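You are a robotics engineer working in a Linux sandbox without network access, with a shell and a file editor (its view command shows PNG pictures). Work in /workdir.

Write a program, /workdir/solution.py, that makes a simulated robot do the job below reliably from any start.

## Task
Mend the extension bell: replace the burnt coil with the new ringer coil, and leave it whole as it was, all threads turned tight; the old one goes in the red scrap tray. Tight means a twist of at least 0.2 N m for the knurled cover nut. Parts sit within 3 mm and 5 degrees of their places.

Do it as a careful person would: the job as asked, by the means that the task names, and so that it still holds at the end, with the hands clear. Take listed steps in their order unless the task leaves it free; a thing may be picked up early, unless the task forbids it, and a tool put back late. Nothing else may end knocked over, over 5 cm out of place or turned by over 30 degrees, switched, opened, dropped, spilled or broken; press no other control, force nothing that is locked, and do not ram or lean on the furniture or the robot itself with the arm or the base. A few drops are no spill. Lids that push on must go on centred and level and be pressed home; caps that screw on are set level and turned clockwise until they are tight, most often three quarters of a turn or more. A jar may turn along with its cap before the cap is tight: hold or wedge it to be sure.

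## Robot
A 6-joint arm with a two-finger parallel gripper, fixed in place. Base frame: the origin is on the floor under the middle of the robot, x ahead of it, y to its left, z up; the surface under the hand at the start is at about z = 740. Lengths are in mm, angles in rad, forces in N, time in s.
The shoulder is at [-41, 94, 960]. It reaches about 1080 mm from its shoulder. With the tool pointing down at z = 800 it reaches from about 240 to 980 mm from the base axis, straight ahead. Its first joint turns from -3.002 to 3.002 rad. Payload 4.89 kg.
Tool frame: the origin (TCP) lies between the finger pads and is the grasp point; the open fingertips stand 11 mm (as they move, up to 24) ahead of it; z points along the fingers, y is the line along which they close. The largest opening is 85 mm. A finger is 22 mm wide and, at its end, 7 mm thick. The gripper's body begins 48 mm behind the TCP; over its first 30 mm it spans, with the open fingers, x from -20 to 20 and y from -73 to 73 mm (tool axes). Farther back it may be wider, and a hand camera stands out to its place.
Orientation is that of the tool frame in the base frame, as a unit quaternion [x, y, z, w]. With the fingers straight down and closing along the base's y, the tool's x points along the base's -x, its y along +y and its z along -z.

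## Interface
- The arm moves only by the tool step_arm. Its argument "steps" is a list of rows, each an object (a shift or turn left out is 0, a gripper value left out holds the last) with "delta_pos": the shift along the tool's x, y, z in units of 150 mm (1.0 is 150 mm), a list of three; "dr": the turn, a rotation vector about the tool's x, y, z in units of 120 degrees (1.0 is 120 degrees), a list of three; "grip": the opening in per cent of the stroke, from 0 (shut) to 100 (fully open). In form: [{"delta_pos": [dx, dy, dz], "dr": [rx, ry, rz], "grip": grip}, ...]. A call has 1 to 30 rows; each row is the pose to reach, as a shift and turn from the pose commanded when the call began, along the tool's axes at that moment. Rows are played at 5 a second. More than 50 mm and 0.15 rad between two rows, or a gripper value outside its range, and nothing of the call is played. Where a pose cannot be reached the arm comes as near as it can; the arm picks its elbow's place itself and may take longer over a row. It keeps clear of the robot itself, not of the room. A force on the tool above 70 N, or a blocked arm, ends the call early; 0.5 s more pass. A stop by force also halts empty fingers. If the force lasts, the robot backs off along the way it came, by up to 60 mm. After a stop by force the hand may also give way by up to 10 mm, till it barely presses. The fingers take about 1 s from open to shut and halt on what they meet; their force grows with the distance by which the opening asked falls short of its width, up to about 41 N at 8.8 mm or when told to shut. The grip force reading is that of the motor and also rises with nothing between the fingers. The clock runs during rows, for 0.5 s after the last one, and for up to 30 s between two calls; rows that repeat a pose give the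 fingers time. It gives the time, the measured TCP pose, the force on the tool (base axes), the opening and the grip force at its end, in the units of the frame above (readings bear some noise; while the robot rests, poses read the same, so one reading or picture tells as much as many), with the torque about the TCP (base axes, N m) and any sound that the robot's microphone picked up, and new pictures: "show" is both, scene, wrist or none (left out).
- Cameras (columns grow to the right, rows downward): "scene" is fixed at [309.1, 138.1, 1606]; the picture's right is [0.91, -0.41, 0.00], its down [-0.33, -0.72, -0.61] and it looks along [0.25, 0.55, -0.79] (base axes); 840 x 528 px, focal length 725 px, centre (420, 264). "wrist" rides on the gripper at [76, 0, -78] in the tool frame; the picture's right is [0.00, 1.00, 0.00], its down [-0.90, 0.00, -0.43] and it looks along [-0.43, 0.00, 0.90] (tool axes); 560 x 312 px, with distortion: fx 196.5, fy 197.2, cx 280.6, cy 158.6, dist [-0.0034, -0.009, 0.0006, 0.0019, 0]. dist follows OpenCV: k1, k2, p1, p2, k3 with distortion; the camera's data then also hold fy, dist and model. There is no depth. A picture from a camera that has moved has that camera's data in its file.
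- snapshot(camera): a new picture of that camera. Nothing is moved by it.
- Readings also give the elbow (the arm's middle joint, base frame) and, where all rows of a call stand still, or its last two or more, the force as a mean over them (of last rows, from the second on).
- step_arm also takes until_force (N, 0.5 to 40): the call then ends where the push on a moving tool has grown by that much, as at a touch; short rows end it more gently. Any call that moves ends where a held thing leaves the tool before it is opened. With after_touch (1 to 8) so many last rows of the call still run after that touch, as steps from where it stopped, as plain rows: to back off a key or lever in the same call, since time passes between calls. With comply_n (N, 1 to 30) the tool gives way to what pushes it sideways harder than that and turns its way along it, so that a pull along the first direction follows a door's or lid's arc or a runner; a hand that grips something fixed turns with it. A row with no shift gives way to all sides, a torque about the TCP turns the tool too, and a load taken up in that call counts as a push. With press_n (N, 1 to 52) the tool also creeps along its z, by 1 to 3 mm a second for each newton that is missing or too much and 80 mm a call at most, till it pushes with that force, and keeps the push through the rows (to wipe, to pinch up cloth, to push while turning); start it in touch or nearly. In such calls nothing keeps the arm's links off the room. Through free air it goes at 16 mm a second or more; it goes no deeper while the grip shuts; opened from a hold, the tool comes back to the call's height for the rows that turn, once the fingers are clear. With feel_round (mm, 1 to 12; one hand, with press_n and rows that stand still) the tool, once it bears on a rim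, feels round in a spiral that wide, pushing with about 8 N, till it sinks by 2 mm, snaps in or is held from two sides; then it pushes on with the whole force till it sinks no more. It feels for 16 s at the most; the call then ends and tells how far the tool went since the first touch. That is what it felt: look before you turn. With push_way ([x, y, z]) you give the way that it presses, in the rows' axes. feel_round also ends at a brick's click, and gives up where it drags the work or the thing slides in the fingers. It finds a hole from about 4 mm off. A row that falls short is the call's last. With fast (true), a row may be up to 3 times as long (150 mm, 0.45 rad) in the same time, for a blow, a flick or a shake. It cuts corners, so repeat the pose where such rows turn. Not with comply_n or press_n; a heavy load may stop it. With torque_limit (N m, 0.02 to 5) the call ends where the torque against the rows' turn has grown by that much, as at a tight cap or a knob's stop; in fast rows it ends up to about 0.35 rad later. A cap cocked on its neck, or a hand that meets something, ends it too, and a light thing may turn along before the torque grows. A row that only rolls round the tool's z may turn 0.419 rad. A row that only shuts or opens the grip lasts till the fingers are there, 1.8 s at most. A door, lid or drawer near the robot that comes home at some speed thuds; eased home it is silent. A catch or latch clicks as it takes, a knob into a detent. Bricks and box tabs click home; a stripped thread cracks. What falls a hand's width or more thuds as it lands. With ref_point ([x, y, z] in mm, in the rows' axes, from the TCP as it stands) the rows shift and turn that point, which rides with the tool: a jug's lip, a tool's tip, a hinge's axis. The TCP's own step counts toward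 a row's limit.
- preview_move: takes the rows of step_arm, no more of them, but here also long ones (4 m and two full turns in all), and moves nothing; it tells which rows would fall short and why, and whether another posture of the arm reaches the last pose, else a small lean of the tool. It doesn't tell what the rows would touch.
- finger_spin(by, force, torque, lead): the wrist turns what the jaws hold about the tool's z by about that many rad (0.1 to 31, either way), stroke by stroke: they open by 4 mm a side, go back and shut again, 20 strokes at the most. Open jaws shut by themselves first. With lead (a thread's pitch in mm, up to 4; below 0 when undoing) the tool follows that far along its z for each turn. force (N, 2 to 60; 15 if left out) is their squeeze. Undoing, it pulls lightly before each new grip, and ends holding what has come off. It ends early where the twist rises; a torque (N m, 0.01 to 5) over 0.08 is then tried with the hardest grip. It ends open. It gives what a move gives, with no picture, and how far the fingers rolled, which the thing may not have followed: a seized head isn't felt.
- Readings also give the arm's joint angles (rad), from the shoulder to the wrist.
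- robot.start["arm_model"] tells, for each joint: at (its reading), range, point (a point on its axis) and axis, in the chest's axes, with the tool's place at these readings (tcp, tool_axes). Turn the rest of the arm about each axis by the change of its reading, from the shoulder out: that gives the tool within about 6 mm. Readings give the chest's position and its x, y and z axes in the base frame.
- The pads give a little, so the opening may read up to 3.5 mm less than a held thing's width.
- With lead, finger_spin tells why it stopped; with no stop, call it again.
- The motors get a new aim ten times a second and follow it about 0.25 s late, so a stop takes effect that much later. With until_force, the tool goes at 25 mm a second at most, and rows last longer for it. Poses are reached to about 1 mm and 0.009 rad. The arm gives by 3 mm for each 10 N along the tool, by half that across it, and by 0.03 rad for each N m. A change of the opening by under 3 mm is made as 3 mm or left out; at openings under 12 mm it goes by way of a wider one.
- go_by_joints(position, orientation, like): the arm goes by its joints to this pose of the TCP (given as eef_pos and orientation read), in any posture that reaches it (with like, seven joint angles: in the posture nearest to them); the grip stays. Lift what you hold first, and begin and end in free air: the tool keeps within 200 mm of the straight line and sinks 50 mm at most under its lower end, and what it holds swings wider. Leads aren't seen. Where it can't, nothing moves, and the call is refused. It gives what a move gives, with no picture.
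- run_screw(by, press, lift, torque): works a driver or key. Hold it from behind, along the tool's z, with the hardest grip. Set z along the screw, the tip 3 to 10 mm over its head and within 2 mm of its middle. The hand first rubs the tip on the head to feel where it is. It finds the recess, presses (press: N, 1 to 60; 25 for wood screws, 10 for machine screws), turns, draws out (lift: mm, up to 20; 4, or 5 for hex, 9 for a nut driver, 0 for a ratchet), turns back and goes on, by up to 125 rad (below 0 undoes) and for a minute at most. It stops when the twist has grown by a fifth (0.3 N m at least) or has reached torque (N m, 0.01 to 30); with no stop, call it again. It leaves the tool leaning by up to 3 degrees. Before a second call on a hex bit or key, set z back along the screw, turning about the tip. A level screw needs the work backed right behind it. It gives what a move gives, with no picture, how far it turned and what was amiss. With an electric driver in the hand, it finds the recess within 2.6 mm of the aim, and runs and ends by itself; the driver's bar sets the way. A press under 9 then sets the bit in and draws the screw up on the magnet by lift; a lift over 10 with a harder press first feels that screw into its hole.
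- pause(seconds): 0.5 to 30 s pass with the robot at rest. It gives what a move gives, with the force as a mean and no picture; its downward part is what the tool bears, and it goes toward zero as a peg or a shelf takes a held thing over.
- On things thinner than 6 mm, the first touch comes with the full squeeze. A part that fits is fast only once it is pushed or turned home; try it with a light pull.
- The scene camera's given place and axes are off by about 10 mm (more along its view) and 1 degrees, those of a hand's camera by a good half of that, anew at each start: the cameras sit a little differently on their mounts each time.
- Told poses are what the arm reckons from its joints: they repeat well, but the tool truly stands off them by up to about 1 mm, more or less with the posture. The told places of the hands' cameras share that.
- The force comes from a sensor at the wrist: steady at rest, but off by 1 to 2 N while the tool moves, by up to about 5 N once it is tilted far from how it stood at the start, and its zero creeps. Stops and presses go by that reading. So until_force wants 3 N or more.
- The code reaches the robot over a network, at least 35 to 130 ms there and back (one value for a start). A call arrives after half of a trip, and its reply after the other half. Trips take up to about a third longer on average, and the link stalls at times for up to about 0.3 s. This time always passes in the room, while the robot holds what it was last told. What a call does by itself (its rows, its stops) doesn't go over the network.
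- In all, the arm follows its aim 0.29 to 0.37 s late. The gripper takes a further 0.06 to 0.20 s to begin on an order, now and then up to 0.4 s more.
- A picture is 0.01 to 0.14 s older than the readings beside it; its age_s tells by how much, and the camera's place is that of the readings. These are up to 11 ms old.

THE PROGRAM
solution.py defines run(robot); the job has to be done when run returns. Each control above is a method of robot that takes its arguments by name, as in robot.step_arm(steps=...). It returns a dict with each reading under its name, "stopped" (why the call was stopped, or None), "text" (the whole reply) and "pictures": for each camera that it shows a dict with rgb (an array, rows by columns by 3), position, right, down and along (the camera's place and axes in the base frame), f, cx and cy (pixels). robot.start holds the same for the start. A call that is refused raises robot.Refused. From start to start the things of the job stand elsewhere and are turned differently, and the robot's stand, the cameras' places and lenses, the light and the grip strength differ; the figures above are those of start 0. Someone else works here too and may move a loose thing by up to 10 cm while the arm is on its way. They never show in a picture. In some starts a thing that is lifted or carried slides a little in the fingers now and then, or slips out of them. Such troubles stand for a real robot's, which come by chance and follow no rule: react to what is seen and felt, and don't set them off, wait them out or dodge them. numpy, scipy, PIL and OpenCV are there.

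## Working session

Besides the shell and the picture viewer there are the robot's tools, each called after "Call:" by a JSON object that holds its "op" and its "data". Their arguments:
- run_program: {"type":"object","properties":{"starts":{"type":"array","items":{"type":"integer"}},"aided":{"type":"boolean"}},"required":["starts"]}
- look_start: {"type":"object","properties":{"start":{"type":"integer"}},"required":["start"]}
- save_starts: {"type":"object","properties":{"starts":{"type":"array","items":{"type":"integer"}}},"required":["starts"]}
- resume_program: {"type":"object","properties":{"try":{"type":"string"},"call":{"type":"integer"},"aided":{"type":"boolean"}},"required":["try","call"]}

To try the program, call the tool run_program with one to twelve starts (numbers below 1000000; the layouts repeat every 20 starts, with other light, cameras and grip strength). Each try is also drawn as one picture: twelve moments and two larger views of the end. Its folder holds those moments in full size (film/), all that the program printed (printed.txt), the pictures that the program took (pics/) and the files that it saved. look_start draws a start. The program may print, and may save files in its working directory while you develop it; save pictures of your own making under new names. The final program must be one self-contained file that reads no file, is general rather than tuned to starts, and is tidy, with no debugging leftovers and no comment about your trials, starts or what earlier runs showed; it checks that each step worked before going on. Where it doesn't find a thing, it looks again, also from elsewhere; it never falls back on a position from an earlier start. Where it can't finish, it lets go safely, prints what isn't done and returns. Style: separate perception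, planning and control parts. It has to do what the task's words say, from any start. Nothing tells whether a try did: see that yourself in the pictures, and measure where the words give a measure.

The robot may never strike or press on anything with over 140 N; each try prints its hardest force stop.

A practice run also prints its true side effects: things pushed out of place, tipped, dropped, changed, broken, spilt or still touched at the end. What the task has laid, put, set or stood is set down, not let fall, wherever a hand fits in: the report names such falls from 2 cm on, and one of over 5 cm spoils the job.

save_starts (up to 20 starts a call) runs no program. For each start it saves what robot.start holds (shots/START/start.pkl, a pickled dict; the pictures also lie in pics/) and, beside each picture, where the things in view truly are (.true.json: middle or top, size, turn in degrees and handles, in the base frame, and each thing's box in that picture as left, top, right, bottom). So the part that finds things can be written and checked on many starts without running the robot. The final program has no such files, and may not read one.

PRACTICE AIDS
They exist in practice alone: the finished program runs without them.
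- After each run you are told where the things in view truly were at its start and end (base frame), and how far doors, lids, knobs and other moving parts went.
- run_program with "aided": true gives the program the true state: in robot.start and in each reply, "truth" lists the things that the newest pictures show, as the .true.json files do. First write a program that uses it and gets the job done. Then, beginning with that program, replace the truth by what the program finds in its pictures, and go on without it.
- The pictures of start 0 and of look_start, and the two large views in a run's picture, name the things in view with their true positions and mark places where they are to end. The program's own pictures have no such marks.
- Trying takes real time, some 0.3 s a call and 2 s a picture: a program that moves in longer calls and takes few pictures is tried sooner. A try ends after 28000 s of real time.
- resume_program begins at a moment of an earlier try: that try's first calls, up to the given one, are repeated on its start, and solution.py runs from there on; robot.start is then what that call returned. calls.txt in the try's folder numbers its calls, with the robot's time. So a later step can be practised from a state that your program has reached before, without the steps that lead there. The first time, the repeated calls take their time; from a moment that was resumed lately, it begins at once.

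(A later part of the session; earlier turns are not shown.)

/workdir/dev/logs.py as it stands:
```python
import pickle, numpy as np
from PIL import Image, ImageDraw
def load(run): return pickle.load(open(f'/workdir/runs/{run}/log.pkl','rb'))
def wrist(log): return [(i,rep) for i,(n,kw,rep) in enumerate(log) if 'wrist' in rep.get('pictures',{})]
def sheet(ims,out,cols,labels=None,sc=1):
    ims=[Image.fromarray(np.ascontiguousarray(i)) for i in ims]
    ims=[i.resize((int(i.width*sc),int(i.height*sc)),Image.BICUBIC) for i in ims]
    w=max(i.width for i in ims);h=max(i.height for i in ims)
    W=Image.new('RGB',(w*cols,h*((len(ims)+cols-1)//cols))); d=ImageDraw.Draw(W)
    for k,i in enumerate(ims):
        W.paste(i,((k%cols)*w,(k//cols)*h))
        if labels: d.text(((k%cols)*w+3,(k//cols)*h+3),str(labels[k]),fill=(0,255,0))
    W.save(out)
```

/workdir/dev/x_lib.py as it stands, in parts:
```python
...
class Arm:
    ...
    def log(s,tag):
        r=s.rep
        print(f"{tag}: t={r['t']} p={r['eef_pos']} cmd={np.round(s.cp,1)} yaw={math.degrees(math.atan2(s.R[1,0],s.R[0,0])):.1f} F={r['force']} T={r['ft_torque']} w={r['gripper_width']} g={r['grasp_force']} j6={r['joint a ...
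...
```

View /workdir/pics/v_a.png

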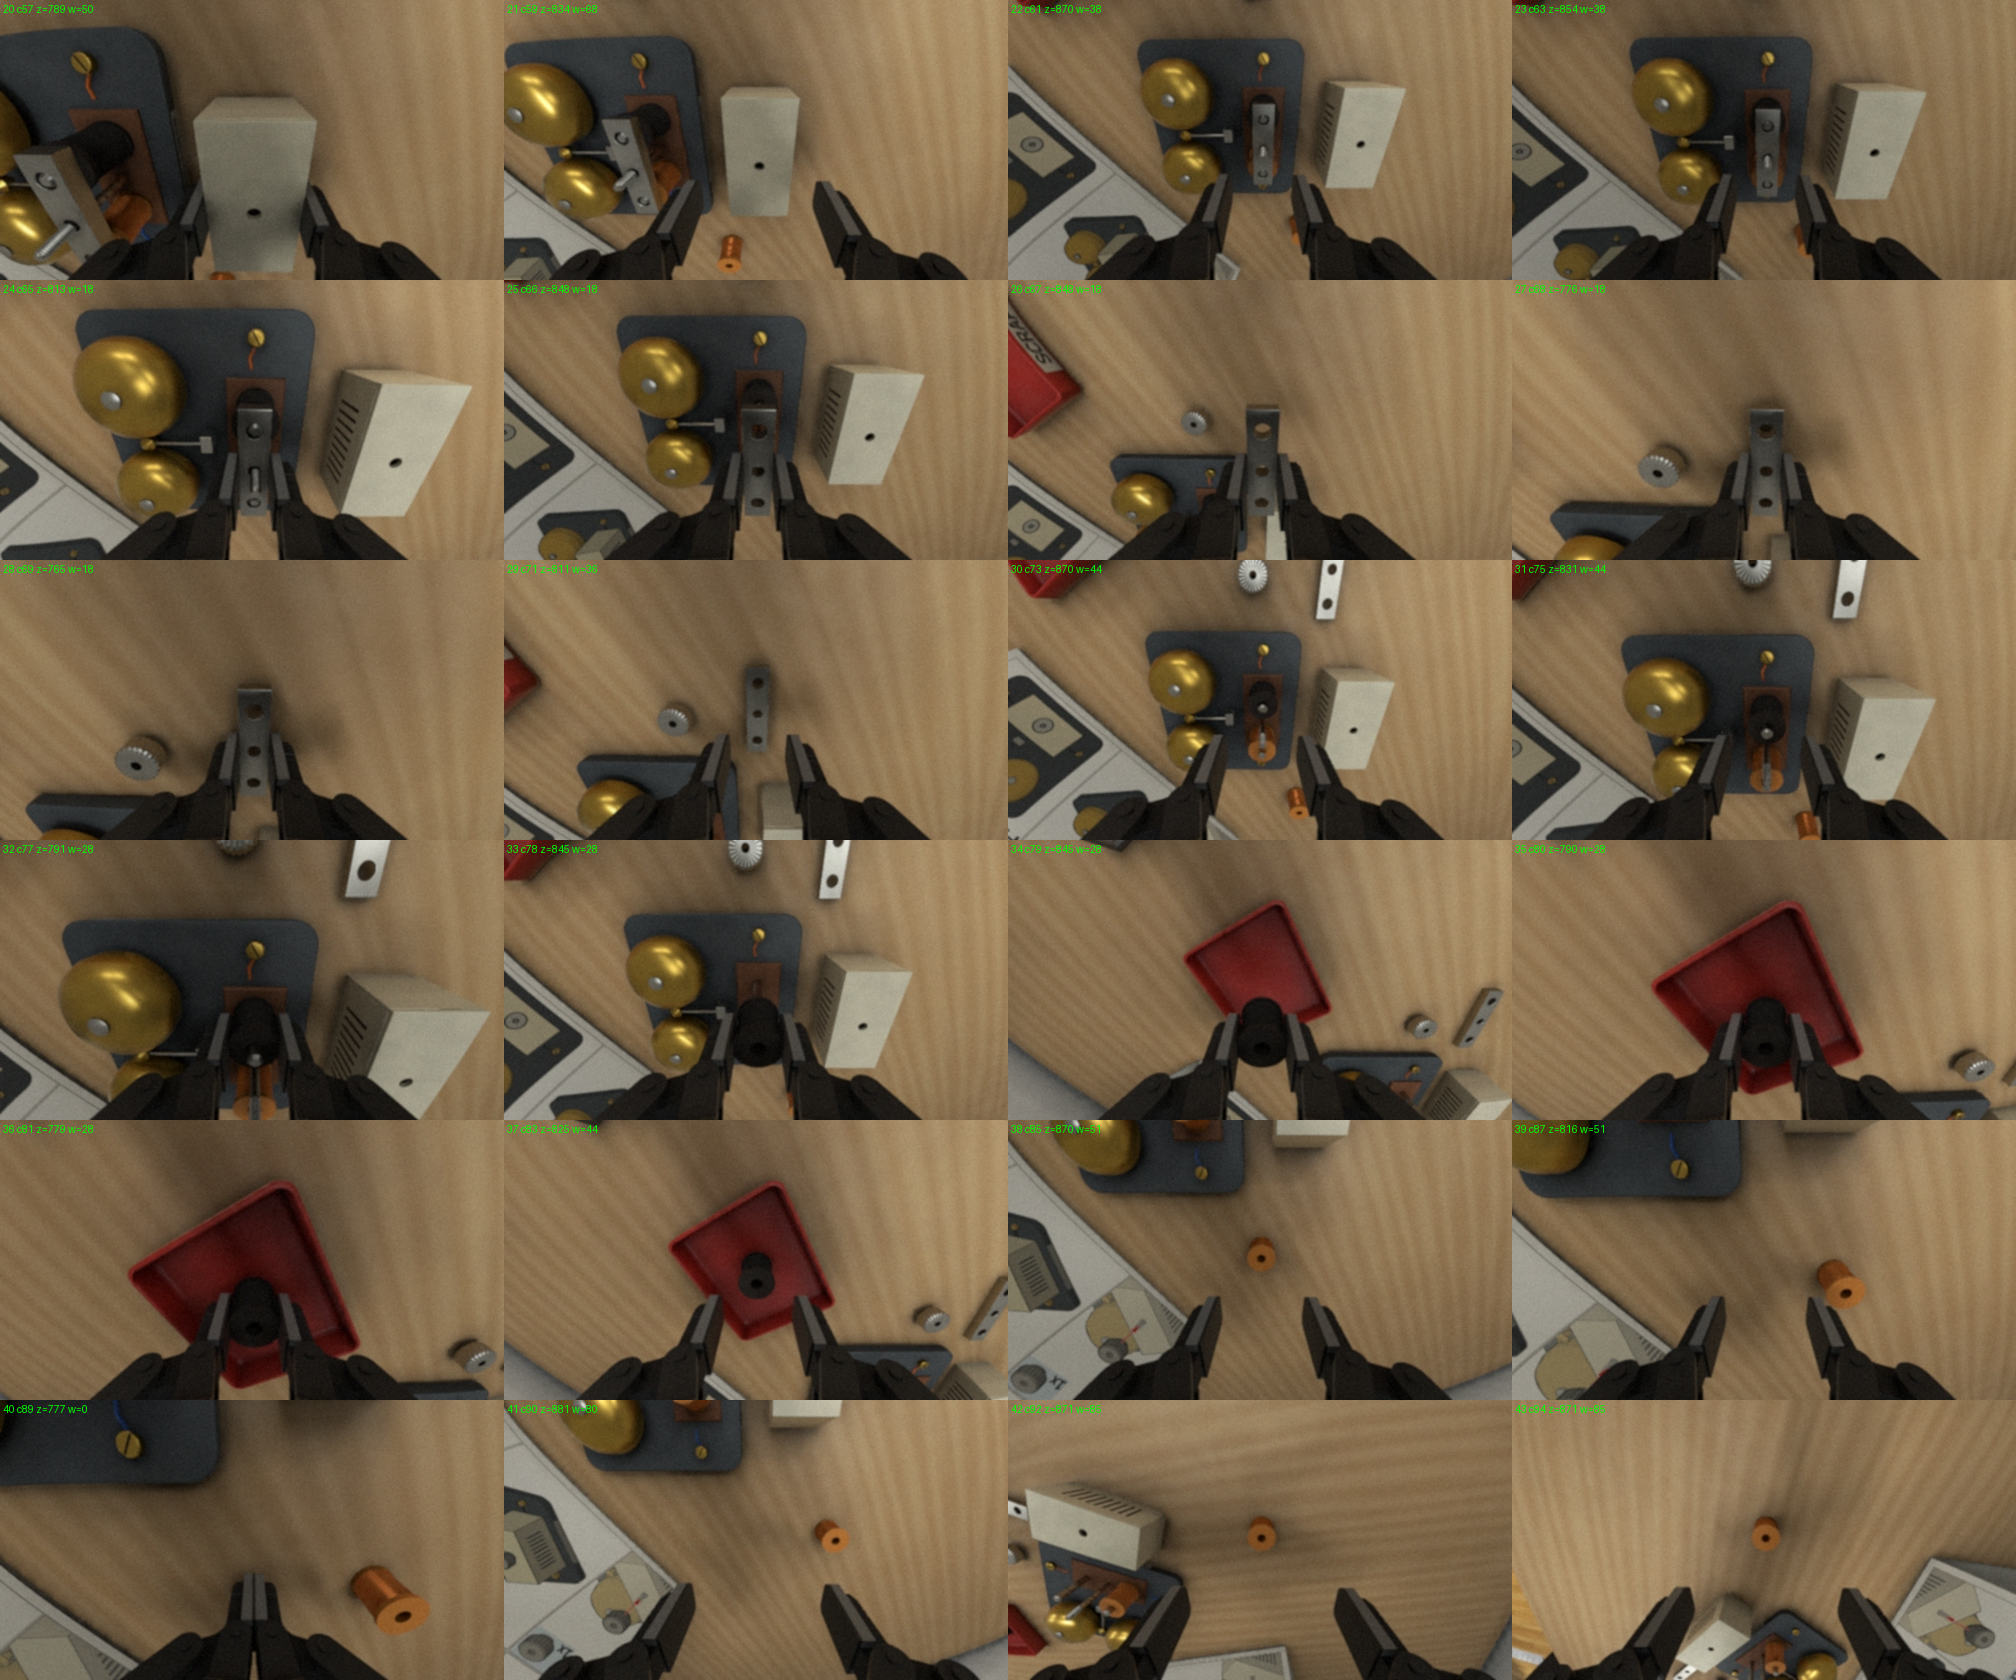

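View /workdir/pics/v.png

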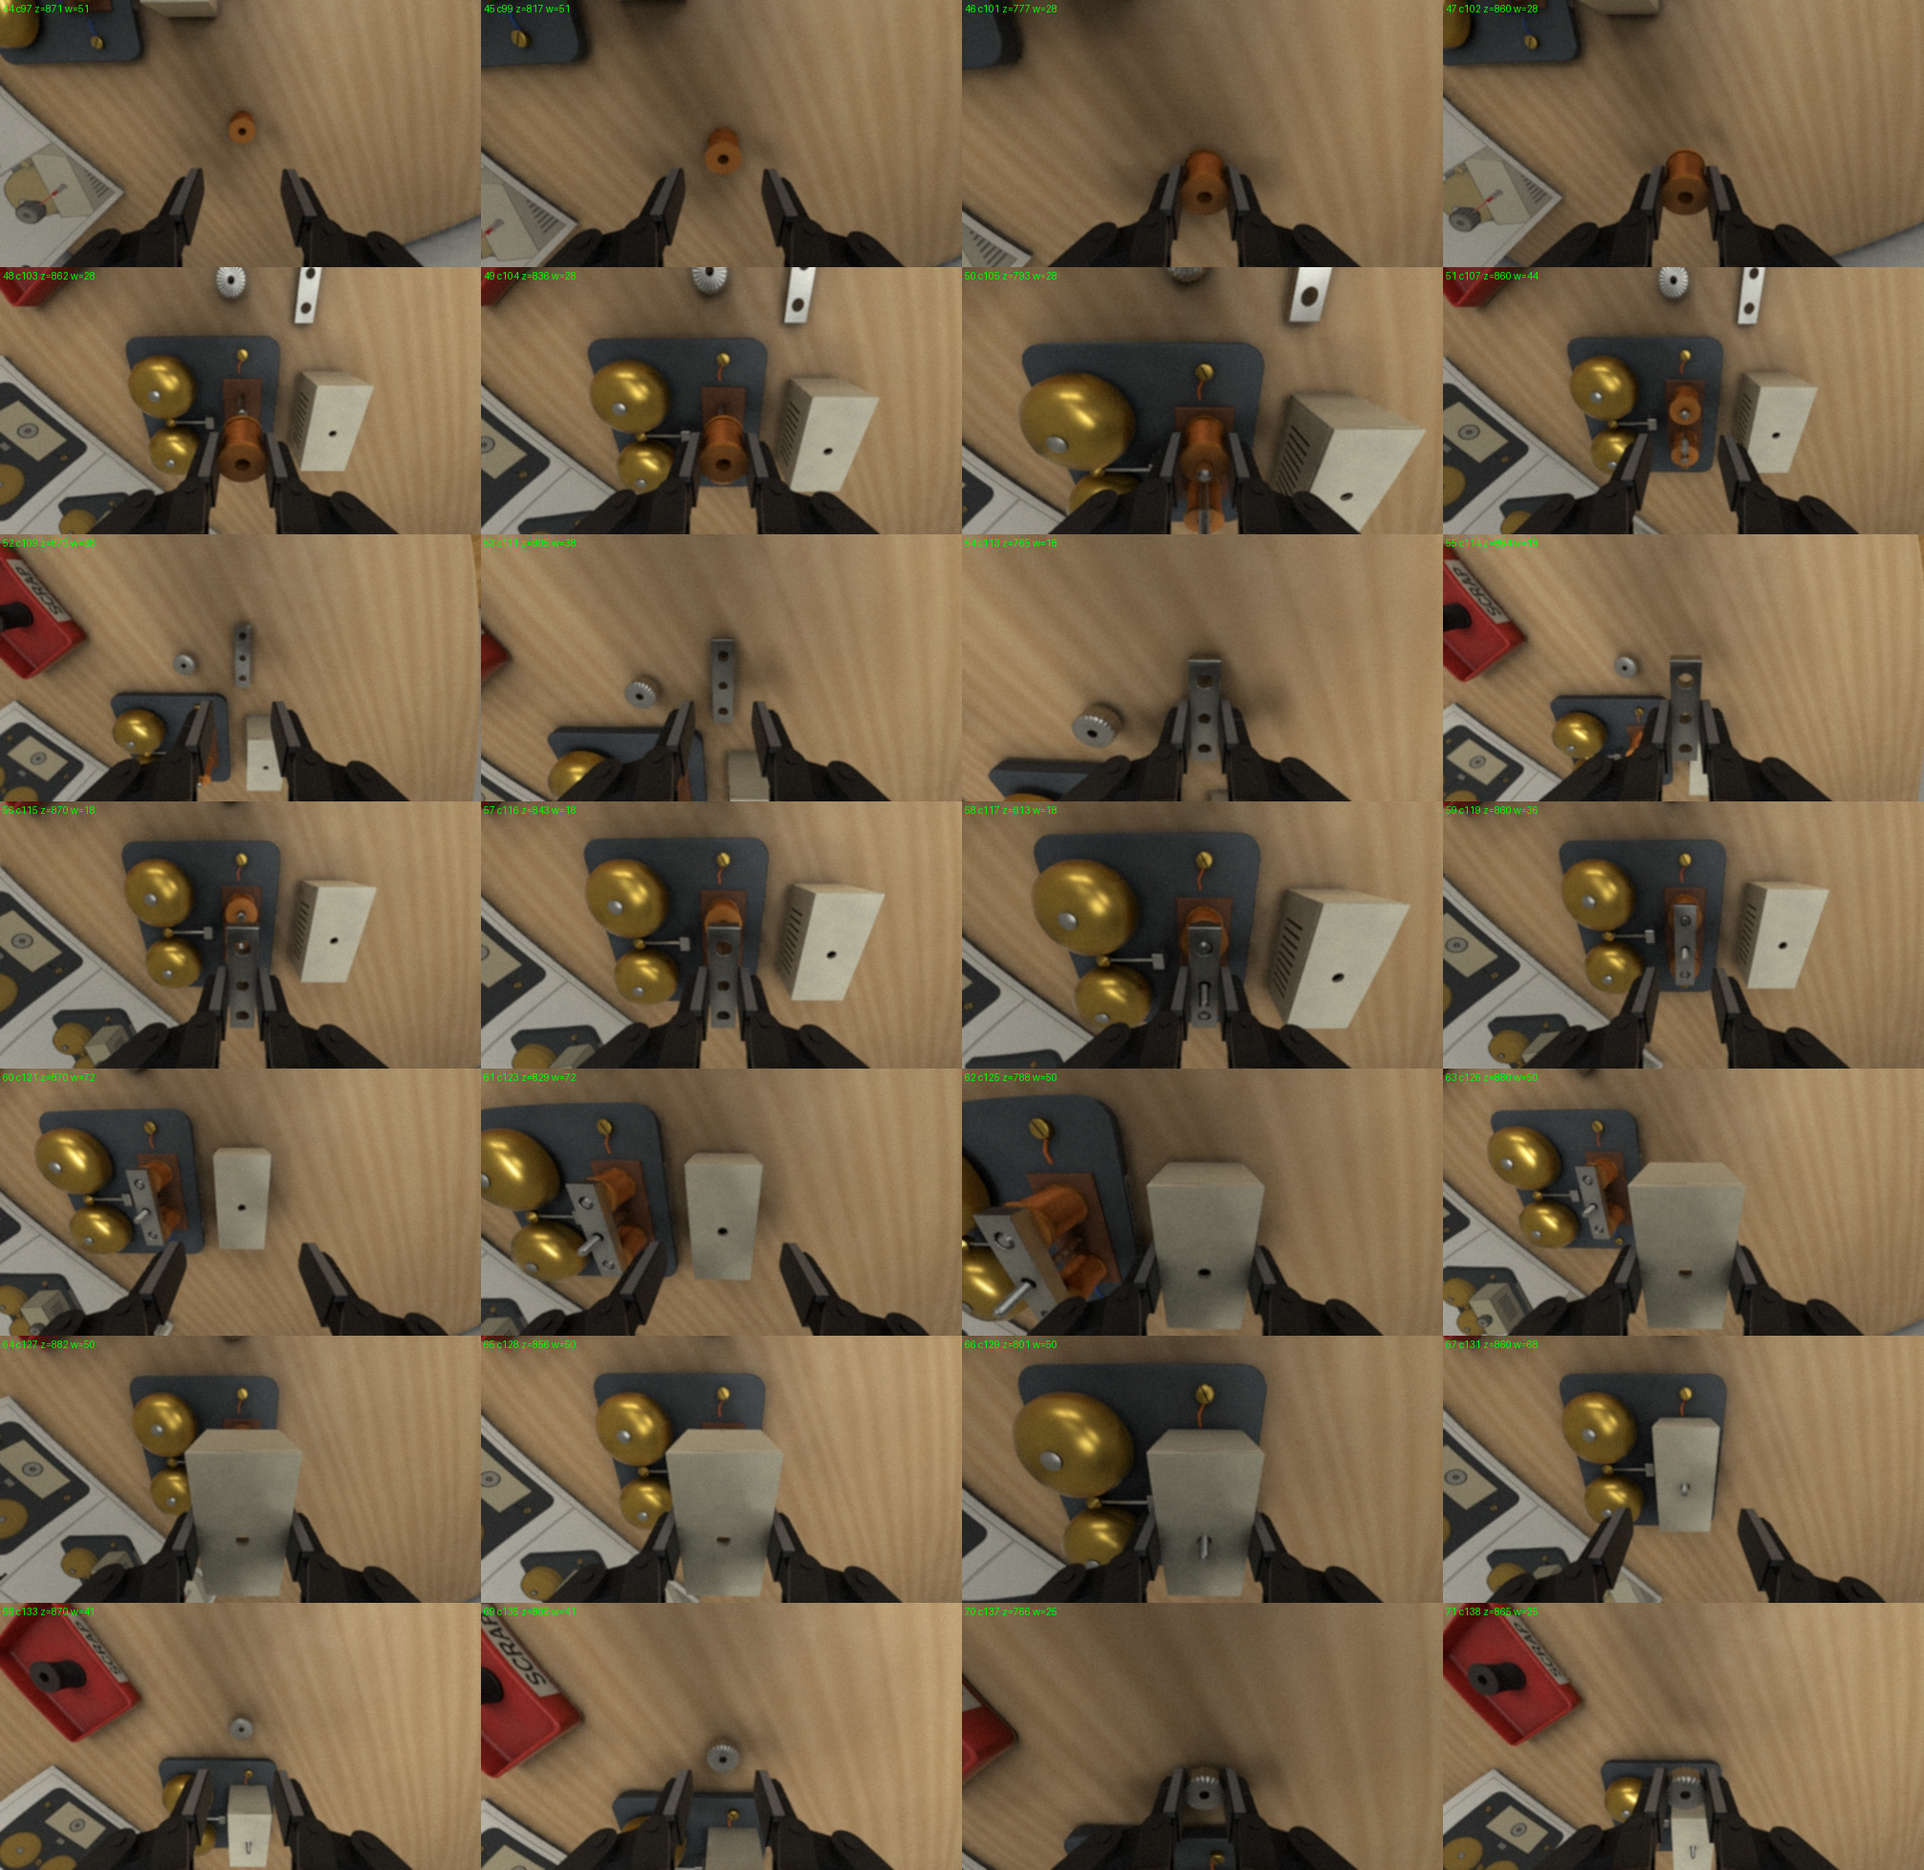

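```bash
cd /workdir/dev; cat > v2.py <<'E'
from logs import *
import glob,os
runs=sorted(os.path.basename(os.path.dirname(p)) for p in glob.glob('/workdir/runs/00[78]*/log.pkl'))
ims=[];lab=[]
for r in runs:
    W=wrist(load(r)); ims.append(W[3][1]['pictures']['wrist']['rgb']); lab.append(r)
sheet(ims,'/workdir/pics/v.png',4,lab,0.9)
print({k:(v if k!='rgb' else v.shape) for k,v in W[3][1]['pictures']['wrist'].items()})
print({k:v for k,v in W[3][1].items() if k not in('pictures','truth')})
print(W[0][1]['arm_model'])
print(W[3][1]['truth'])
E
python3 v2.py
```

```text
{'position': array([ 382.2, -616.1,  960.3]), 'right': array([ 8.492e-01,  5.281e-01, -5.000e-04]), 'down': array([ 0.4769, -0.7664,  0.4303]), 'along': array([ 0.2268, -0.3656, -0.9027]), 'f': 196.5, 'cx': 280.6, 'cy': 158.6, 'fy': 197.2, 'dist': array([-0.0034, -0.009 ,  0.0006,  0.0019,  0.    ]), 'model': 'radial', 'age_s': 0.021, 'rgb': (312, 560, 3)}
{'stopped': None, 'text': "t: 6.9\neef_pos: [422.1, -681.5, 879.7]\norientation: [0.486, 0.874, 0.0, -0.001]\nforce: [-0.2, 0.0, 0.8]\nft_torque: [-0.02, -0.03, 0.0]\ngripper_width: 85.1\ngrasp_force: 0.0\njoint angles: [-1.257, 0.768, 0.0, 1.178, 1.946, 1.573, -0.241]\nelbow: [158.1, -279.2, 1266.0]\njoints allow a turn about the tool's z of: [3.142, -2.793]\nchest position: [-0.1, -0.1, 960.0]\nchest axes: [[1.0, 0.0, 0.0], [0.0, 1.0, 0.0], [0.0, 0.0, 1.0]]", 't': 6.9, 'eef_pos': [422.1, -681.5, 879.7], 'orientation': [0.486, 0.874, 0.0, -0.001], 'force': [-0.2, 0.0, 0.8], 'ft_torque': [-0.02, -0.03, 0.0], 'gripper_width': 85.1, 'grasp_force': 0.0, 'joint angles': [-1.257, 0.768, 0.0, 1.178, 1.946, 1.573, -0.241], 'elbow': [158.1, -279.2, 1266.0], "joints allow a turn about the tool's z of": [3.142, -2.793], 'chest position': [-0.1, -0.1, 960.0], 'chest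 axes': [[1.0, 0.0, 0.0], [0.0, 1.0, 0.0], [0.0, 0.0, 1.0]]}
{'at': [-1.0568, -0.03211, 0.0, 1.79926, 1.7668, 1.57167, -1.05994], 'range': [[-2.96706, 2.96706], [-1.65806, 1.95477], [0.0, 0.0], [0.03491, 2.86234], [-1.15192, 4.76475], [-2.96706, 2.96706], [-3.05433, 3.05433]], 'point': [[60.0, 0.0, 0.0], [180.2, 67.8, 0.0], [180.2, 67.8, 0.0], [59.4, 15.3, 424.8], [248.4, -319.5, 348.3], [359.0, -257.0, 348.3], [408.1, -344.1, 248.2]], 'axis': [[0.0, 0.0, 1.0], [0.8708, 0.4916, 0.0], [0.0, 0.0, 0.0], [0.8708, 0.4916, 0.0], [-0.8708, -0.4916, 0.0], [-0.4916, 0.8708, 0.0005], [-0.001, 0.0, -1.0]], 'slides': [False, False, False, False, False, False, False], 'tcp': [407.9, -344.1, 106.2], 'tool_axes': [[-1.0, -0.003, 0.001], [-0.003, 1.0, 0.0], [-0.001, 0.0, -1.0]]}
[{'name': 'bell base', 'centre': [423.0, -702.0, 777.0], 'size': [180.0, 160.0, 74.0], 'yaw': -178.0, 'tilt': 0, 'foot_top_z': [740.0, 814.0]}, {'name': 'ringer coil', 'centre': [248.0, -598.0, 756.0], 'size': [28.0, 28.0, 32.0], 'yaw': -92.0, 'tilt': 0, 'foot_top_z': [740.0, 772.0]}, {'name': 'coil cover', 'centre': [422.0, -661.0, 777.0], 'size': [102.0, 50.0, 49.0], 'yaw': -178.0, 'tilt': 0, 'foot_top_z': [753.0, 802.0]}, {'name': 'knurled cover nut', 'centre': [422.0, -661.0, 810.0], 'size': [26.0, 26.0, 16.0], 'yaw': -178.0, 'tilt': 0, 'foot_top_z': [802.0, 818.0]}, {'name': 'red scrap tray', 'top': [185.0, -685.0, 744.0], 'size': [108.0, 88.0], 'yaw': 177.0}, {'name': 'bell leaflet', 'centre': [377.0, -908.0, 873.0], 'size': [420.0, 193.0, 265.0], 'yaw': 177.0, 'tilt': 0, 'foot_top_z': [740.0, 1005.0]}, {'name': 'scrap tray', 'centre': [185.0, -685.0, 752.0], 'size': [120.0, 100.0, 25.0], 'yaw': 177.0, 'tilt': 0, 'foot_top_z': [740.0, 765.0]}]
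```

View /workdir/pics/v.png

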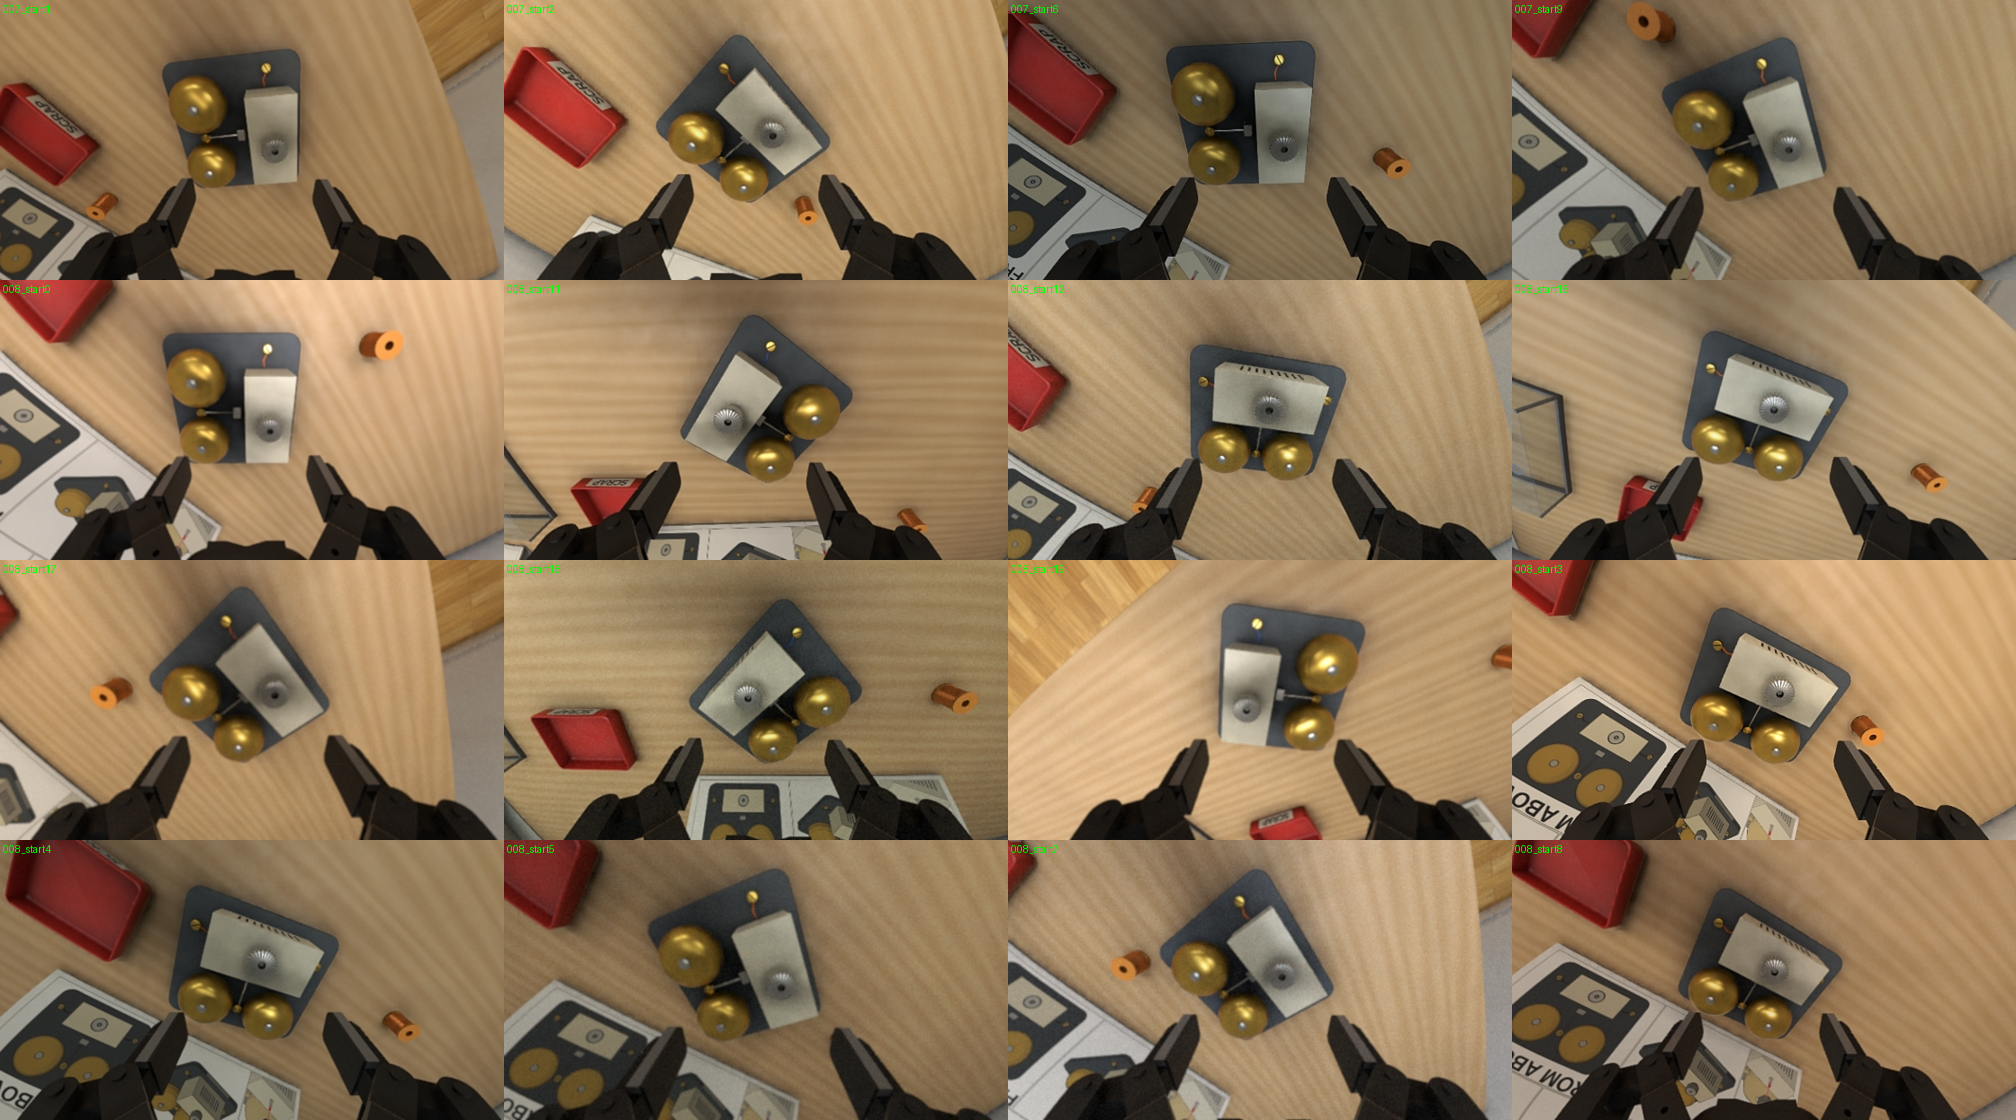

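```bash
cd /workdir/dev; mkdir -p cache; cat > mkcache.py <<'E'
from logs import *
import glob,os,pickle
for p in sorted(glob.glob('/workdir/runs/00[5678]*/log.pkl')):
    r=os.path.basename(os.path.dirname(p)); print(r,os.path.getsize(p)//1000000,end='; ')
E
python3 mkcache.py; df -h /workdir | tail -1
cat > q1.py <<'E'
import numpy as np, cv2, glob, os, math
from scipy.spatial.transform import Rotation as Rot
from logs import *
def pose(t=(0,0,0),R=np.eye(3)):
    T=np.eye(4); T[:3,:3]=R; T[:3,3]=t; return T
def twist(v): return pose(v[:3],Rot.from_rotvec(v[3:]).as_matrix())
def yawpose(x,y,z,a): return twist(np.array([x,y,z,0,0,a]))
def app(T,p): return p@T[:3,:3].T+T[:3,3]
class View:
    def __init__(s,rep,cam='wrist'):
        p=rep['pictures'][cam]; s.p=p; s.rgb=p['rgb'].astype(np.float32); s.rep=rep
        s.told=pose(p['position'],Rot.from_matrix(np.column_stack([p['right'],p['down'],p['along']])).as_matrix())
        s.sm=cv2.GaussianBlur(s.rgb,(0,0),0.7)
    def pix(s,c):
        p=s.p; x=c[...,0]/c[...,2]; y=c[...,1]/c[...,2]; k1,k2,p1,p2,k3=p.get('dist',[0]*5); r=x*x+y*y; d=1+r*(k1+r*(k2+r*k3))
        return np.stack([p['f']*(x*d+2*p1*x*y+p2*(r+2*x*x))+p['cx'],p.get('fy',p['f'])*(y*d+2*p2*x*y+p1*(r+2*y*y))+p['cy']],-1)
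    def proj(s,P,M): return s.pix(app(np.linalg.inv(s.told@M),P))
def samp(im,uv):
    sh=uv.shape[:-1]; u=uv.reshape(-1,1,2).astype(np.float32)
    from scipy.ndimage import map_coordinates
    return np.stack([map_coordinates(im[...,c],[uv[...,1],uv[...,0]],order=1,mode='nearest') for c in range(im.shape[2])],-1)
pts=[];tan=[];nrm=[]
for s in(1,-1):
    for x in np.linspace(-72,72,30): pts.append((x,80*s,13));tan.append((1,0,0));nrm.append((0,s,0))
    for y in np.linspace(-62,62,26): pts.append((90*s,y,13));tan.append((0,1,0));nrm.append((s,0,0))
pts,tan,nrm=map(lambda a:np.array(a,float),(pts,tan,nrm))
def measure(v,M,B,L,grow=0):
    P=app(B,pts+grow*nrm); N=nrm@B[:3,:3].T; C=(v.told@M)[:3,3]
    uv=v.proj(P,M); t=v.proj(P+tan@B[:3,:3].T,M)-uv; n=np.stack([t[:,1],-t[:,0]],1); n/=np.linalg.norm(n,axis=1,keepdims=True)
    n*=np.sign(((v.proj(P+N,M)-uv)*n).sum(1))[:,None]
    ks=np.arange(-L-3,L+3.01,0.5); pr=samp(v.sm,uv[:,None]+n[:,None]*ks[None,:,None])
    w=np.log((pr[...,0]+3)/(pr[...,2]+3)); g=np.linalg.norm(pr[:,2:]-pr[:,:-2],axis=2); g=g[:,5:-5]; k2=ks[6:-6]
    ok=(w[:,:-12]<0.12)&(w[:,12:]>0.25)&(w[:,12:]<0.9)&(pr[:,:-12].sum(2)>75)&(pr[:,:-12].sum(2)<0.8*pr[:,12:].sum(2))
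    i=np.argmax(g*ok,1).clip(1,len(k2)-2); a=np.arange(len(i))
    y0,y1,y2=g[a,i-1],g[a,i],g[a,i+1]; off=k2[i]+0.5*np.clip(0.5*(y0-y2)/np.minimum(y0-2*y1+y2,-1e-6),-1,1)
    good=ok[a,i]&(y1>5)&(y1>=y0)&(y1>=y2)&(((C-P)*N).sum(1)<0)&(uv[:,0]>6)&(uv[:,0]<553)&(uv[:,1]>6)&(uv[:,1]<305)
    return np.nonzero(good)[0],(uv+n*off[:,None])[good],n[good]
from scipy.optimize import least_squares
def calib(views,B0,freeM=True,M0=np.eye(4),Ls=(14,10,6,4,2,2)):
    x=np.zeros(10)
    un=lambda x:(M0@twist(x[:6]*[1,1,1,.01,.01,.01]),B0@yawpose(x[6],x[7],0,x[8]*.01),x[9])
    for L in Ls:
        M,B,g=un(x); ms=[measure(v,M,B,L,g) for v in views]
        def res(x):
            M,B,g=un(x)
            return np.concatenate([((v.proj(app(B,pts[i]+g*nrm[i]),M)-q)*n).sum(1) for v,(i,q,n) in zip(views,ms)]+[x[:6]*(0.02 if freeM else 1000),[x[9]*(0.1 if L<5 and freeM else 100)]])
        r=least_squares(res,x,loss='cauchy',f_scale=L/6); x=r.x
    return un(x),x,np.median(np.abs(r.fun))*1.48,[len(m[0]) for m in ms]
def tr(rep,name): return [t for t in rep['truth'] if t['name']==name]
def tB(rep):
    t=tr(rep,'bell base')[0]; return yawpose(t['centre'][0],t['centre'][1],740,math.radians(t['yaw']))
if __name__=='__main__':
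  import pickle; out={}
  for p in sorted(glob.glob('/workdir/runs/00[5678]*/log.pkl')):
    r=os.path.basename(os.path.dirname(p)); W=wrist(load(r))
    vs=[View(rep) for i,rep in W[1:9]]
    (M,B,g),x,s,n=calib(vs,tB(W[1][1])); out[r]=(M,B)
    print(r,np.round(x,2),round(s,2),n)
  pickle.dump(out,open('cache/calib0.pkl','wb'))
E
python3 q1.py
```

```text
005_start2 15; 005_start9 15; 006_start9 15; 007_start1 49; 007_start2 45; 007_start6 49; 007_start9 46; 008_start0 21; 008_start11 42; 008_start12 57; 008_start15 44; 008_start17 46; 008_start18 46; 008_start19 48; 008_start3 34; 008_start4 28; 008_start5 50; 008_start7 50; 008_start8 46; /dev/vda        252G  2.6G   79G   4% /
005_start2 [ 1.73  2.52 -4.21  0.15 -0.38  1.14  0.45  0.41 -2.12  0.06] 0.16 [88, 58, 58, 50, 84, 83, 54, 51]
005_start9 [-2.33 -3.59  0.17  0.56  0.09 -0.4   0.33  0.21  1.06  0.11] 0.18 [58, 58, 58, 47, 53, 83, 52, 51]
006_start9 [-2.42 -3.71  0.3   0.5   0.16 -0.24  0.25  0.29  0.91  0.03] 0.15 [58, 58, 58, 49, 83, 52, 50, 42]
007_start1 [  1.28  -1.59 -11.52  -0.29  -1.19   1.12  -0.39  -1.21  -1.7   -0.18] 0.12 [83, 62, 50, 54, 84, 80, 43, 41]
007_start2 [-0.9   3.16 -3.54  0.4   0.84 -0.05 -0.07  0.31 -0.37 -0.16] 0.15 [88, 85, 81, 53, 68, 58, 57, 42]
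007_start6 [ 1.13  0.76  0.28 -0.71 -0.92  1.16  0.64 -0.76 -1.48 -0.13] 0.15 [90, 74, 49, 57, 85, 85, 59, 41]
007_start9 [-1.41 -3.66  1.11  0.57 -0.35  0.78  0.54  0.1  -0.06 -0.25] 0.16 [89, 85, 71, 57, 79, 79, 43, 41]
008_start0 [  2.6    0.51 -15.94   0.59   0.54   0.74  -1.    -0.62   1.    -0.27] 0.13 [85, 63, 50, 54, 86, 82, 59, 55]
008_start11 [ 7.22 -3.39 -3.11 -0.6   1.23 -0.57 -1.32 -1.03  0.79 -0.17] 0.18 [90, 83, 67, 72, 57, 55, 38, 30]
008_start12 [-5.09  0.67  1.38 -0.05  0.8   0.11 -1.1  -0.03  0.2  -0.03] 0.18 [90, 58, 57, 71, 50, 45, 39, 38]
008_start15 [-0.08  1.31 -0.58 -0.22 -0.21  1.2  -0.2  -0.59 -1.87 -0.22] 0.14 [91, 60, 55, 72, 54, 53, 44, 40]
008_start17 [-3.63  1.97  5.44 -0.51  0.9  -0.65 -1.9  -0.25  1.86 -0.4 ] 0.2 [88, 83, 68, 53, 68, 55, 40, 38]
008_start18 [-3.37 -2.15 -6.86 -0.57 -1.14 -1.04 -0.71  0.5  -0.34 -0.26] 0.15 [87, 85, 52, 56, 54, 52, 60, 51]
008_start19 [-7.49 -0.83 -3.68  0.01  0.12  0.01  0.7  -1.21 -0.21 -0.08] 0.18 [86, 86, 70, 81, 58, 56, 54, 50]
008_start3 [-2.09 -1.75 -1.4  -0.85 -0.82  0.49  0.27  0.58 -0.85  0.16] 0.15 [88, 53, 52, 68, 53, 53, 43, 39]
008_start4 [-1.22  4.95  5.51 -0.41  0.04  0.64  0.73 -0.63  0.02  0.01] 0.17 [90, 59, 53, 71, 50, 47, 42, 37]
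008_start5 [ 5.300e-01 -1.380e+00  1.184e+01  6.000e-01 -9.100e-01  8.600e-01
  1.000e-02  6.200e-01 -1.390e+00 -2.200e-01] 0.23 [84, 84, 70, 57, 72, 62, 43, 40]
008_start7 [-1.28  1.51 -1.65 -1.05 -0.8  -0.3  -0.39  0.32  0.24 -0.11] 0.19 [86, 85, 71, 54, 73, 60, 54, 40]
008_start8 [  4.08   0.8  -12.    -0.89  -1.04   0.6   -1.48  -0.9   -1.21  -0.19] 0.13 [59, 53, 51, 69, 53, 52, 54, 41]
```

```bash
cd /workdir/dev; cat > q2.py <<'E'
import json,glob,numpy as np,math,pickle
from PIL import Image, ImageDraw
W=Image.new('RGB',(5*400,4*400),'white'); 
for s in range(20):
    T={}
    for f in glob.glob(f'/workdir/shots/{s}/pics/*.true.json'):
        j=json.load(open(f)); j=j if isinstance(j,list) else j['things']
        for t in j:
            if t['name']=='ringer coil' and t['centre'][2]>760: continue
            T[t['name']]=t
    im=Image.new('RGB',(400,400),'white'); d=ImageDraw.Draw(im); d.rectangle([0,0,399,399],outline='black')
    b=np.array(T['bell base']['centre'][:2]); c0=b*0.7
    px=lambda p:(200+(p[0]-c0[0])/3.2,200-(p[1]-c0[1])/3.2)
    for n,t in T.items():
        if 'centre' not in t: continue
        c=np.array(t['centre'][:2]); a=math.radians(t['yaw']); e=np.array([[math.cos(a),math.sin(a)],[-math.sin(a),math.cos(a)]])
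        P=[px(c+e[0]*i*t['size'][0]/2+e[1]*k*t['size'][1]/2) for i,k in((1,1),(1,-1),(-1,-1),(-1,1))]
        d.polygon(P,outline={'scrap tray':'red','ringer coil':'orange','bell leaflet':'green','bell base':'blue'}.get(n,'gray'))
    x,y=px((0,0)); d.ellipse([x-20,y-20,x+20,y+20],outline='black'); d.ellipse([x-980/3.2,y-980/3.2,x+980/3.2,y+980/3.2],outline='gray'); d.text((4,4),str(s),fill='black')
    W.paste(im,(s%5*400,s//5*400))
    L=T['bell leaflet']; a=math.radians(L['yaw']); ey=np.array([-math.sin(a),math.cos(a)]); ex=np.array([ey[1],-ey[0]])
    o=[]
    for n in('knurled cover nut','bell base','ringer coil','scrap tray'):
        v=np.array(T[n]['centre'][:2])-L['centre'][:2]; o.append((int(v@ex),int(abs(v@ey)-L['size'][1]/2),int(np.hypot(*T[n]['centre'][:2]))))
    print(s,L['size'],o,sorted(set(T)-{'knurled cover nut','bell base','ringer coil','scrap tray','bell leaflet','coil cover','red scrap tray'}))
W.save('/workdir/pics/v.png')
E
python3 q2.py
```

```text
Traceback (most recent call last):
  File "/workdir/dev/q2.py", line 21, in <module>
    L=T['bell leaflet']; a=math.radians(L['yaw']); ey=np.array([-math.sin(a),math.cos(a)]); ex=np.array([ey[1],-ey[0]])
      ~^^^^^^^^^^^^^^^^
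KeyError: 'bell leaflet'
```

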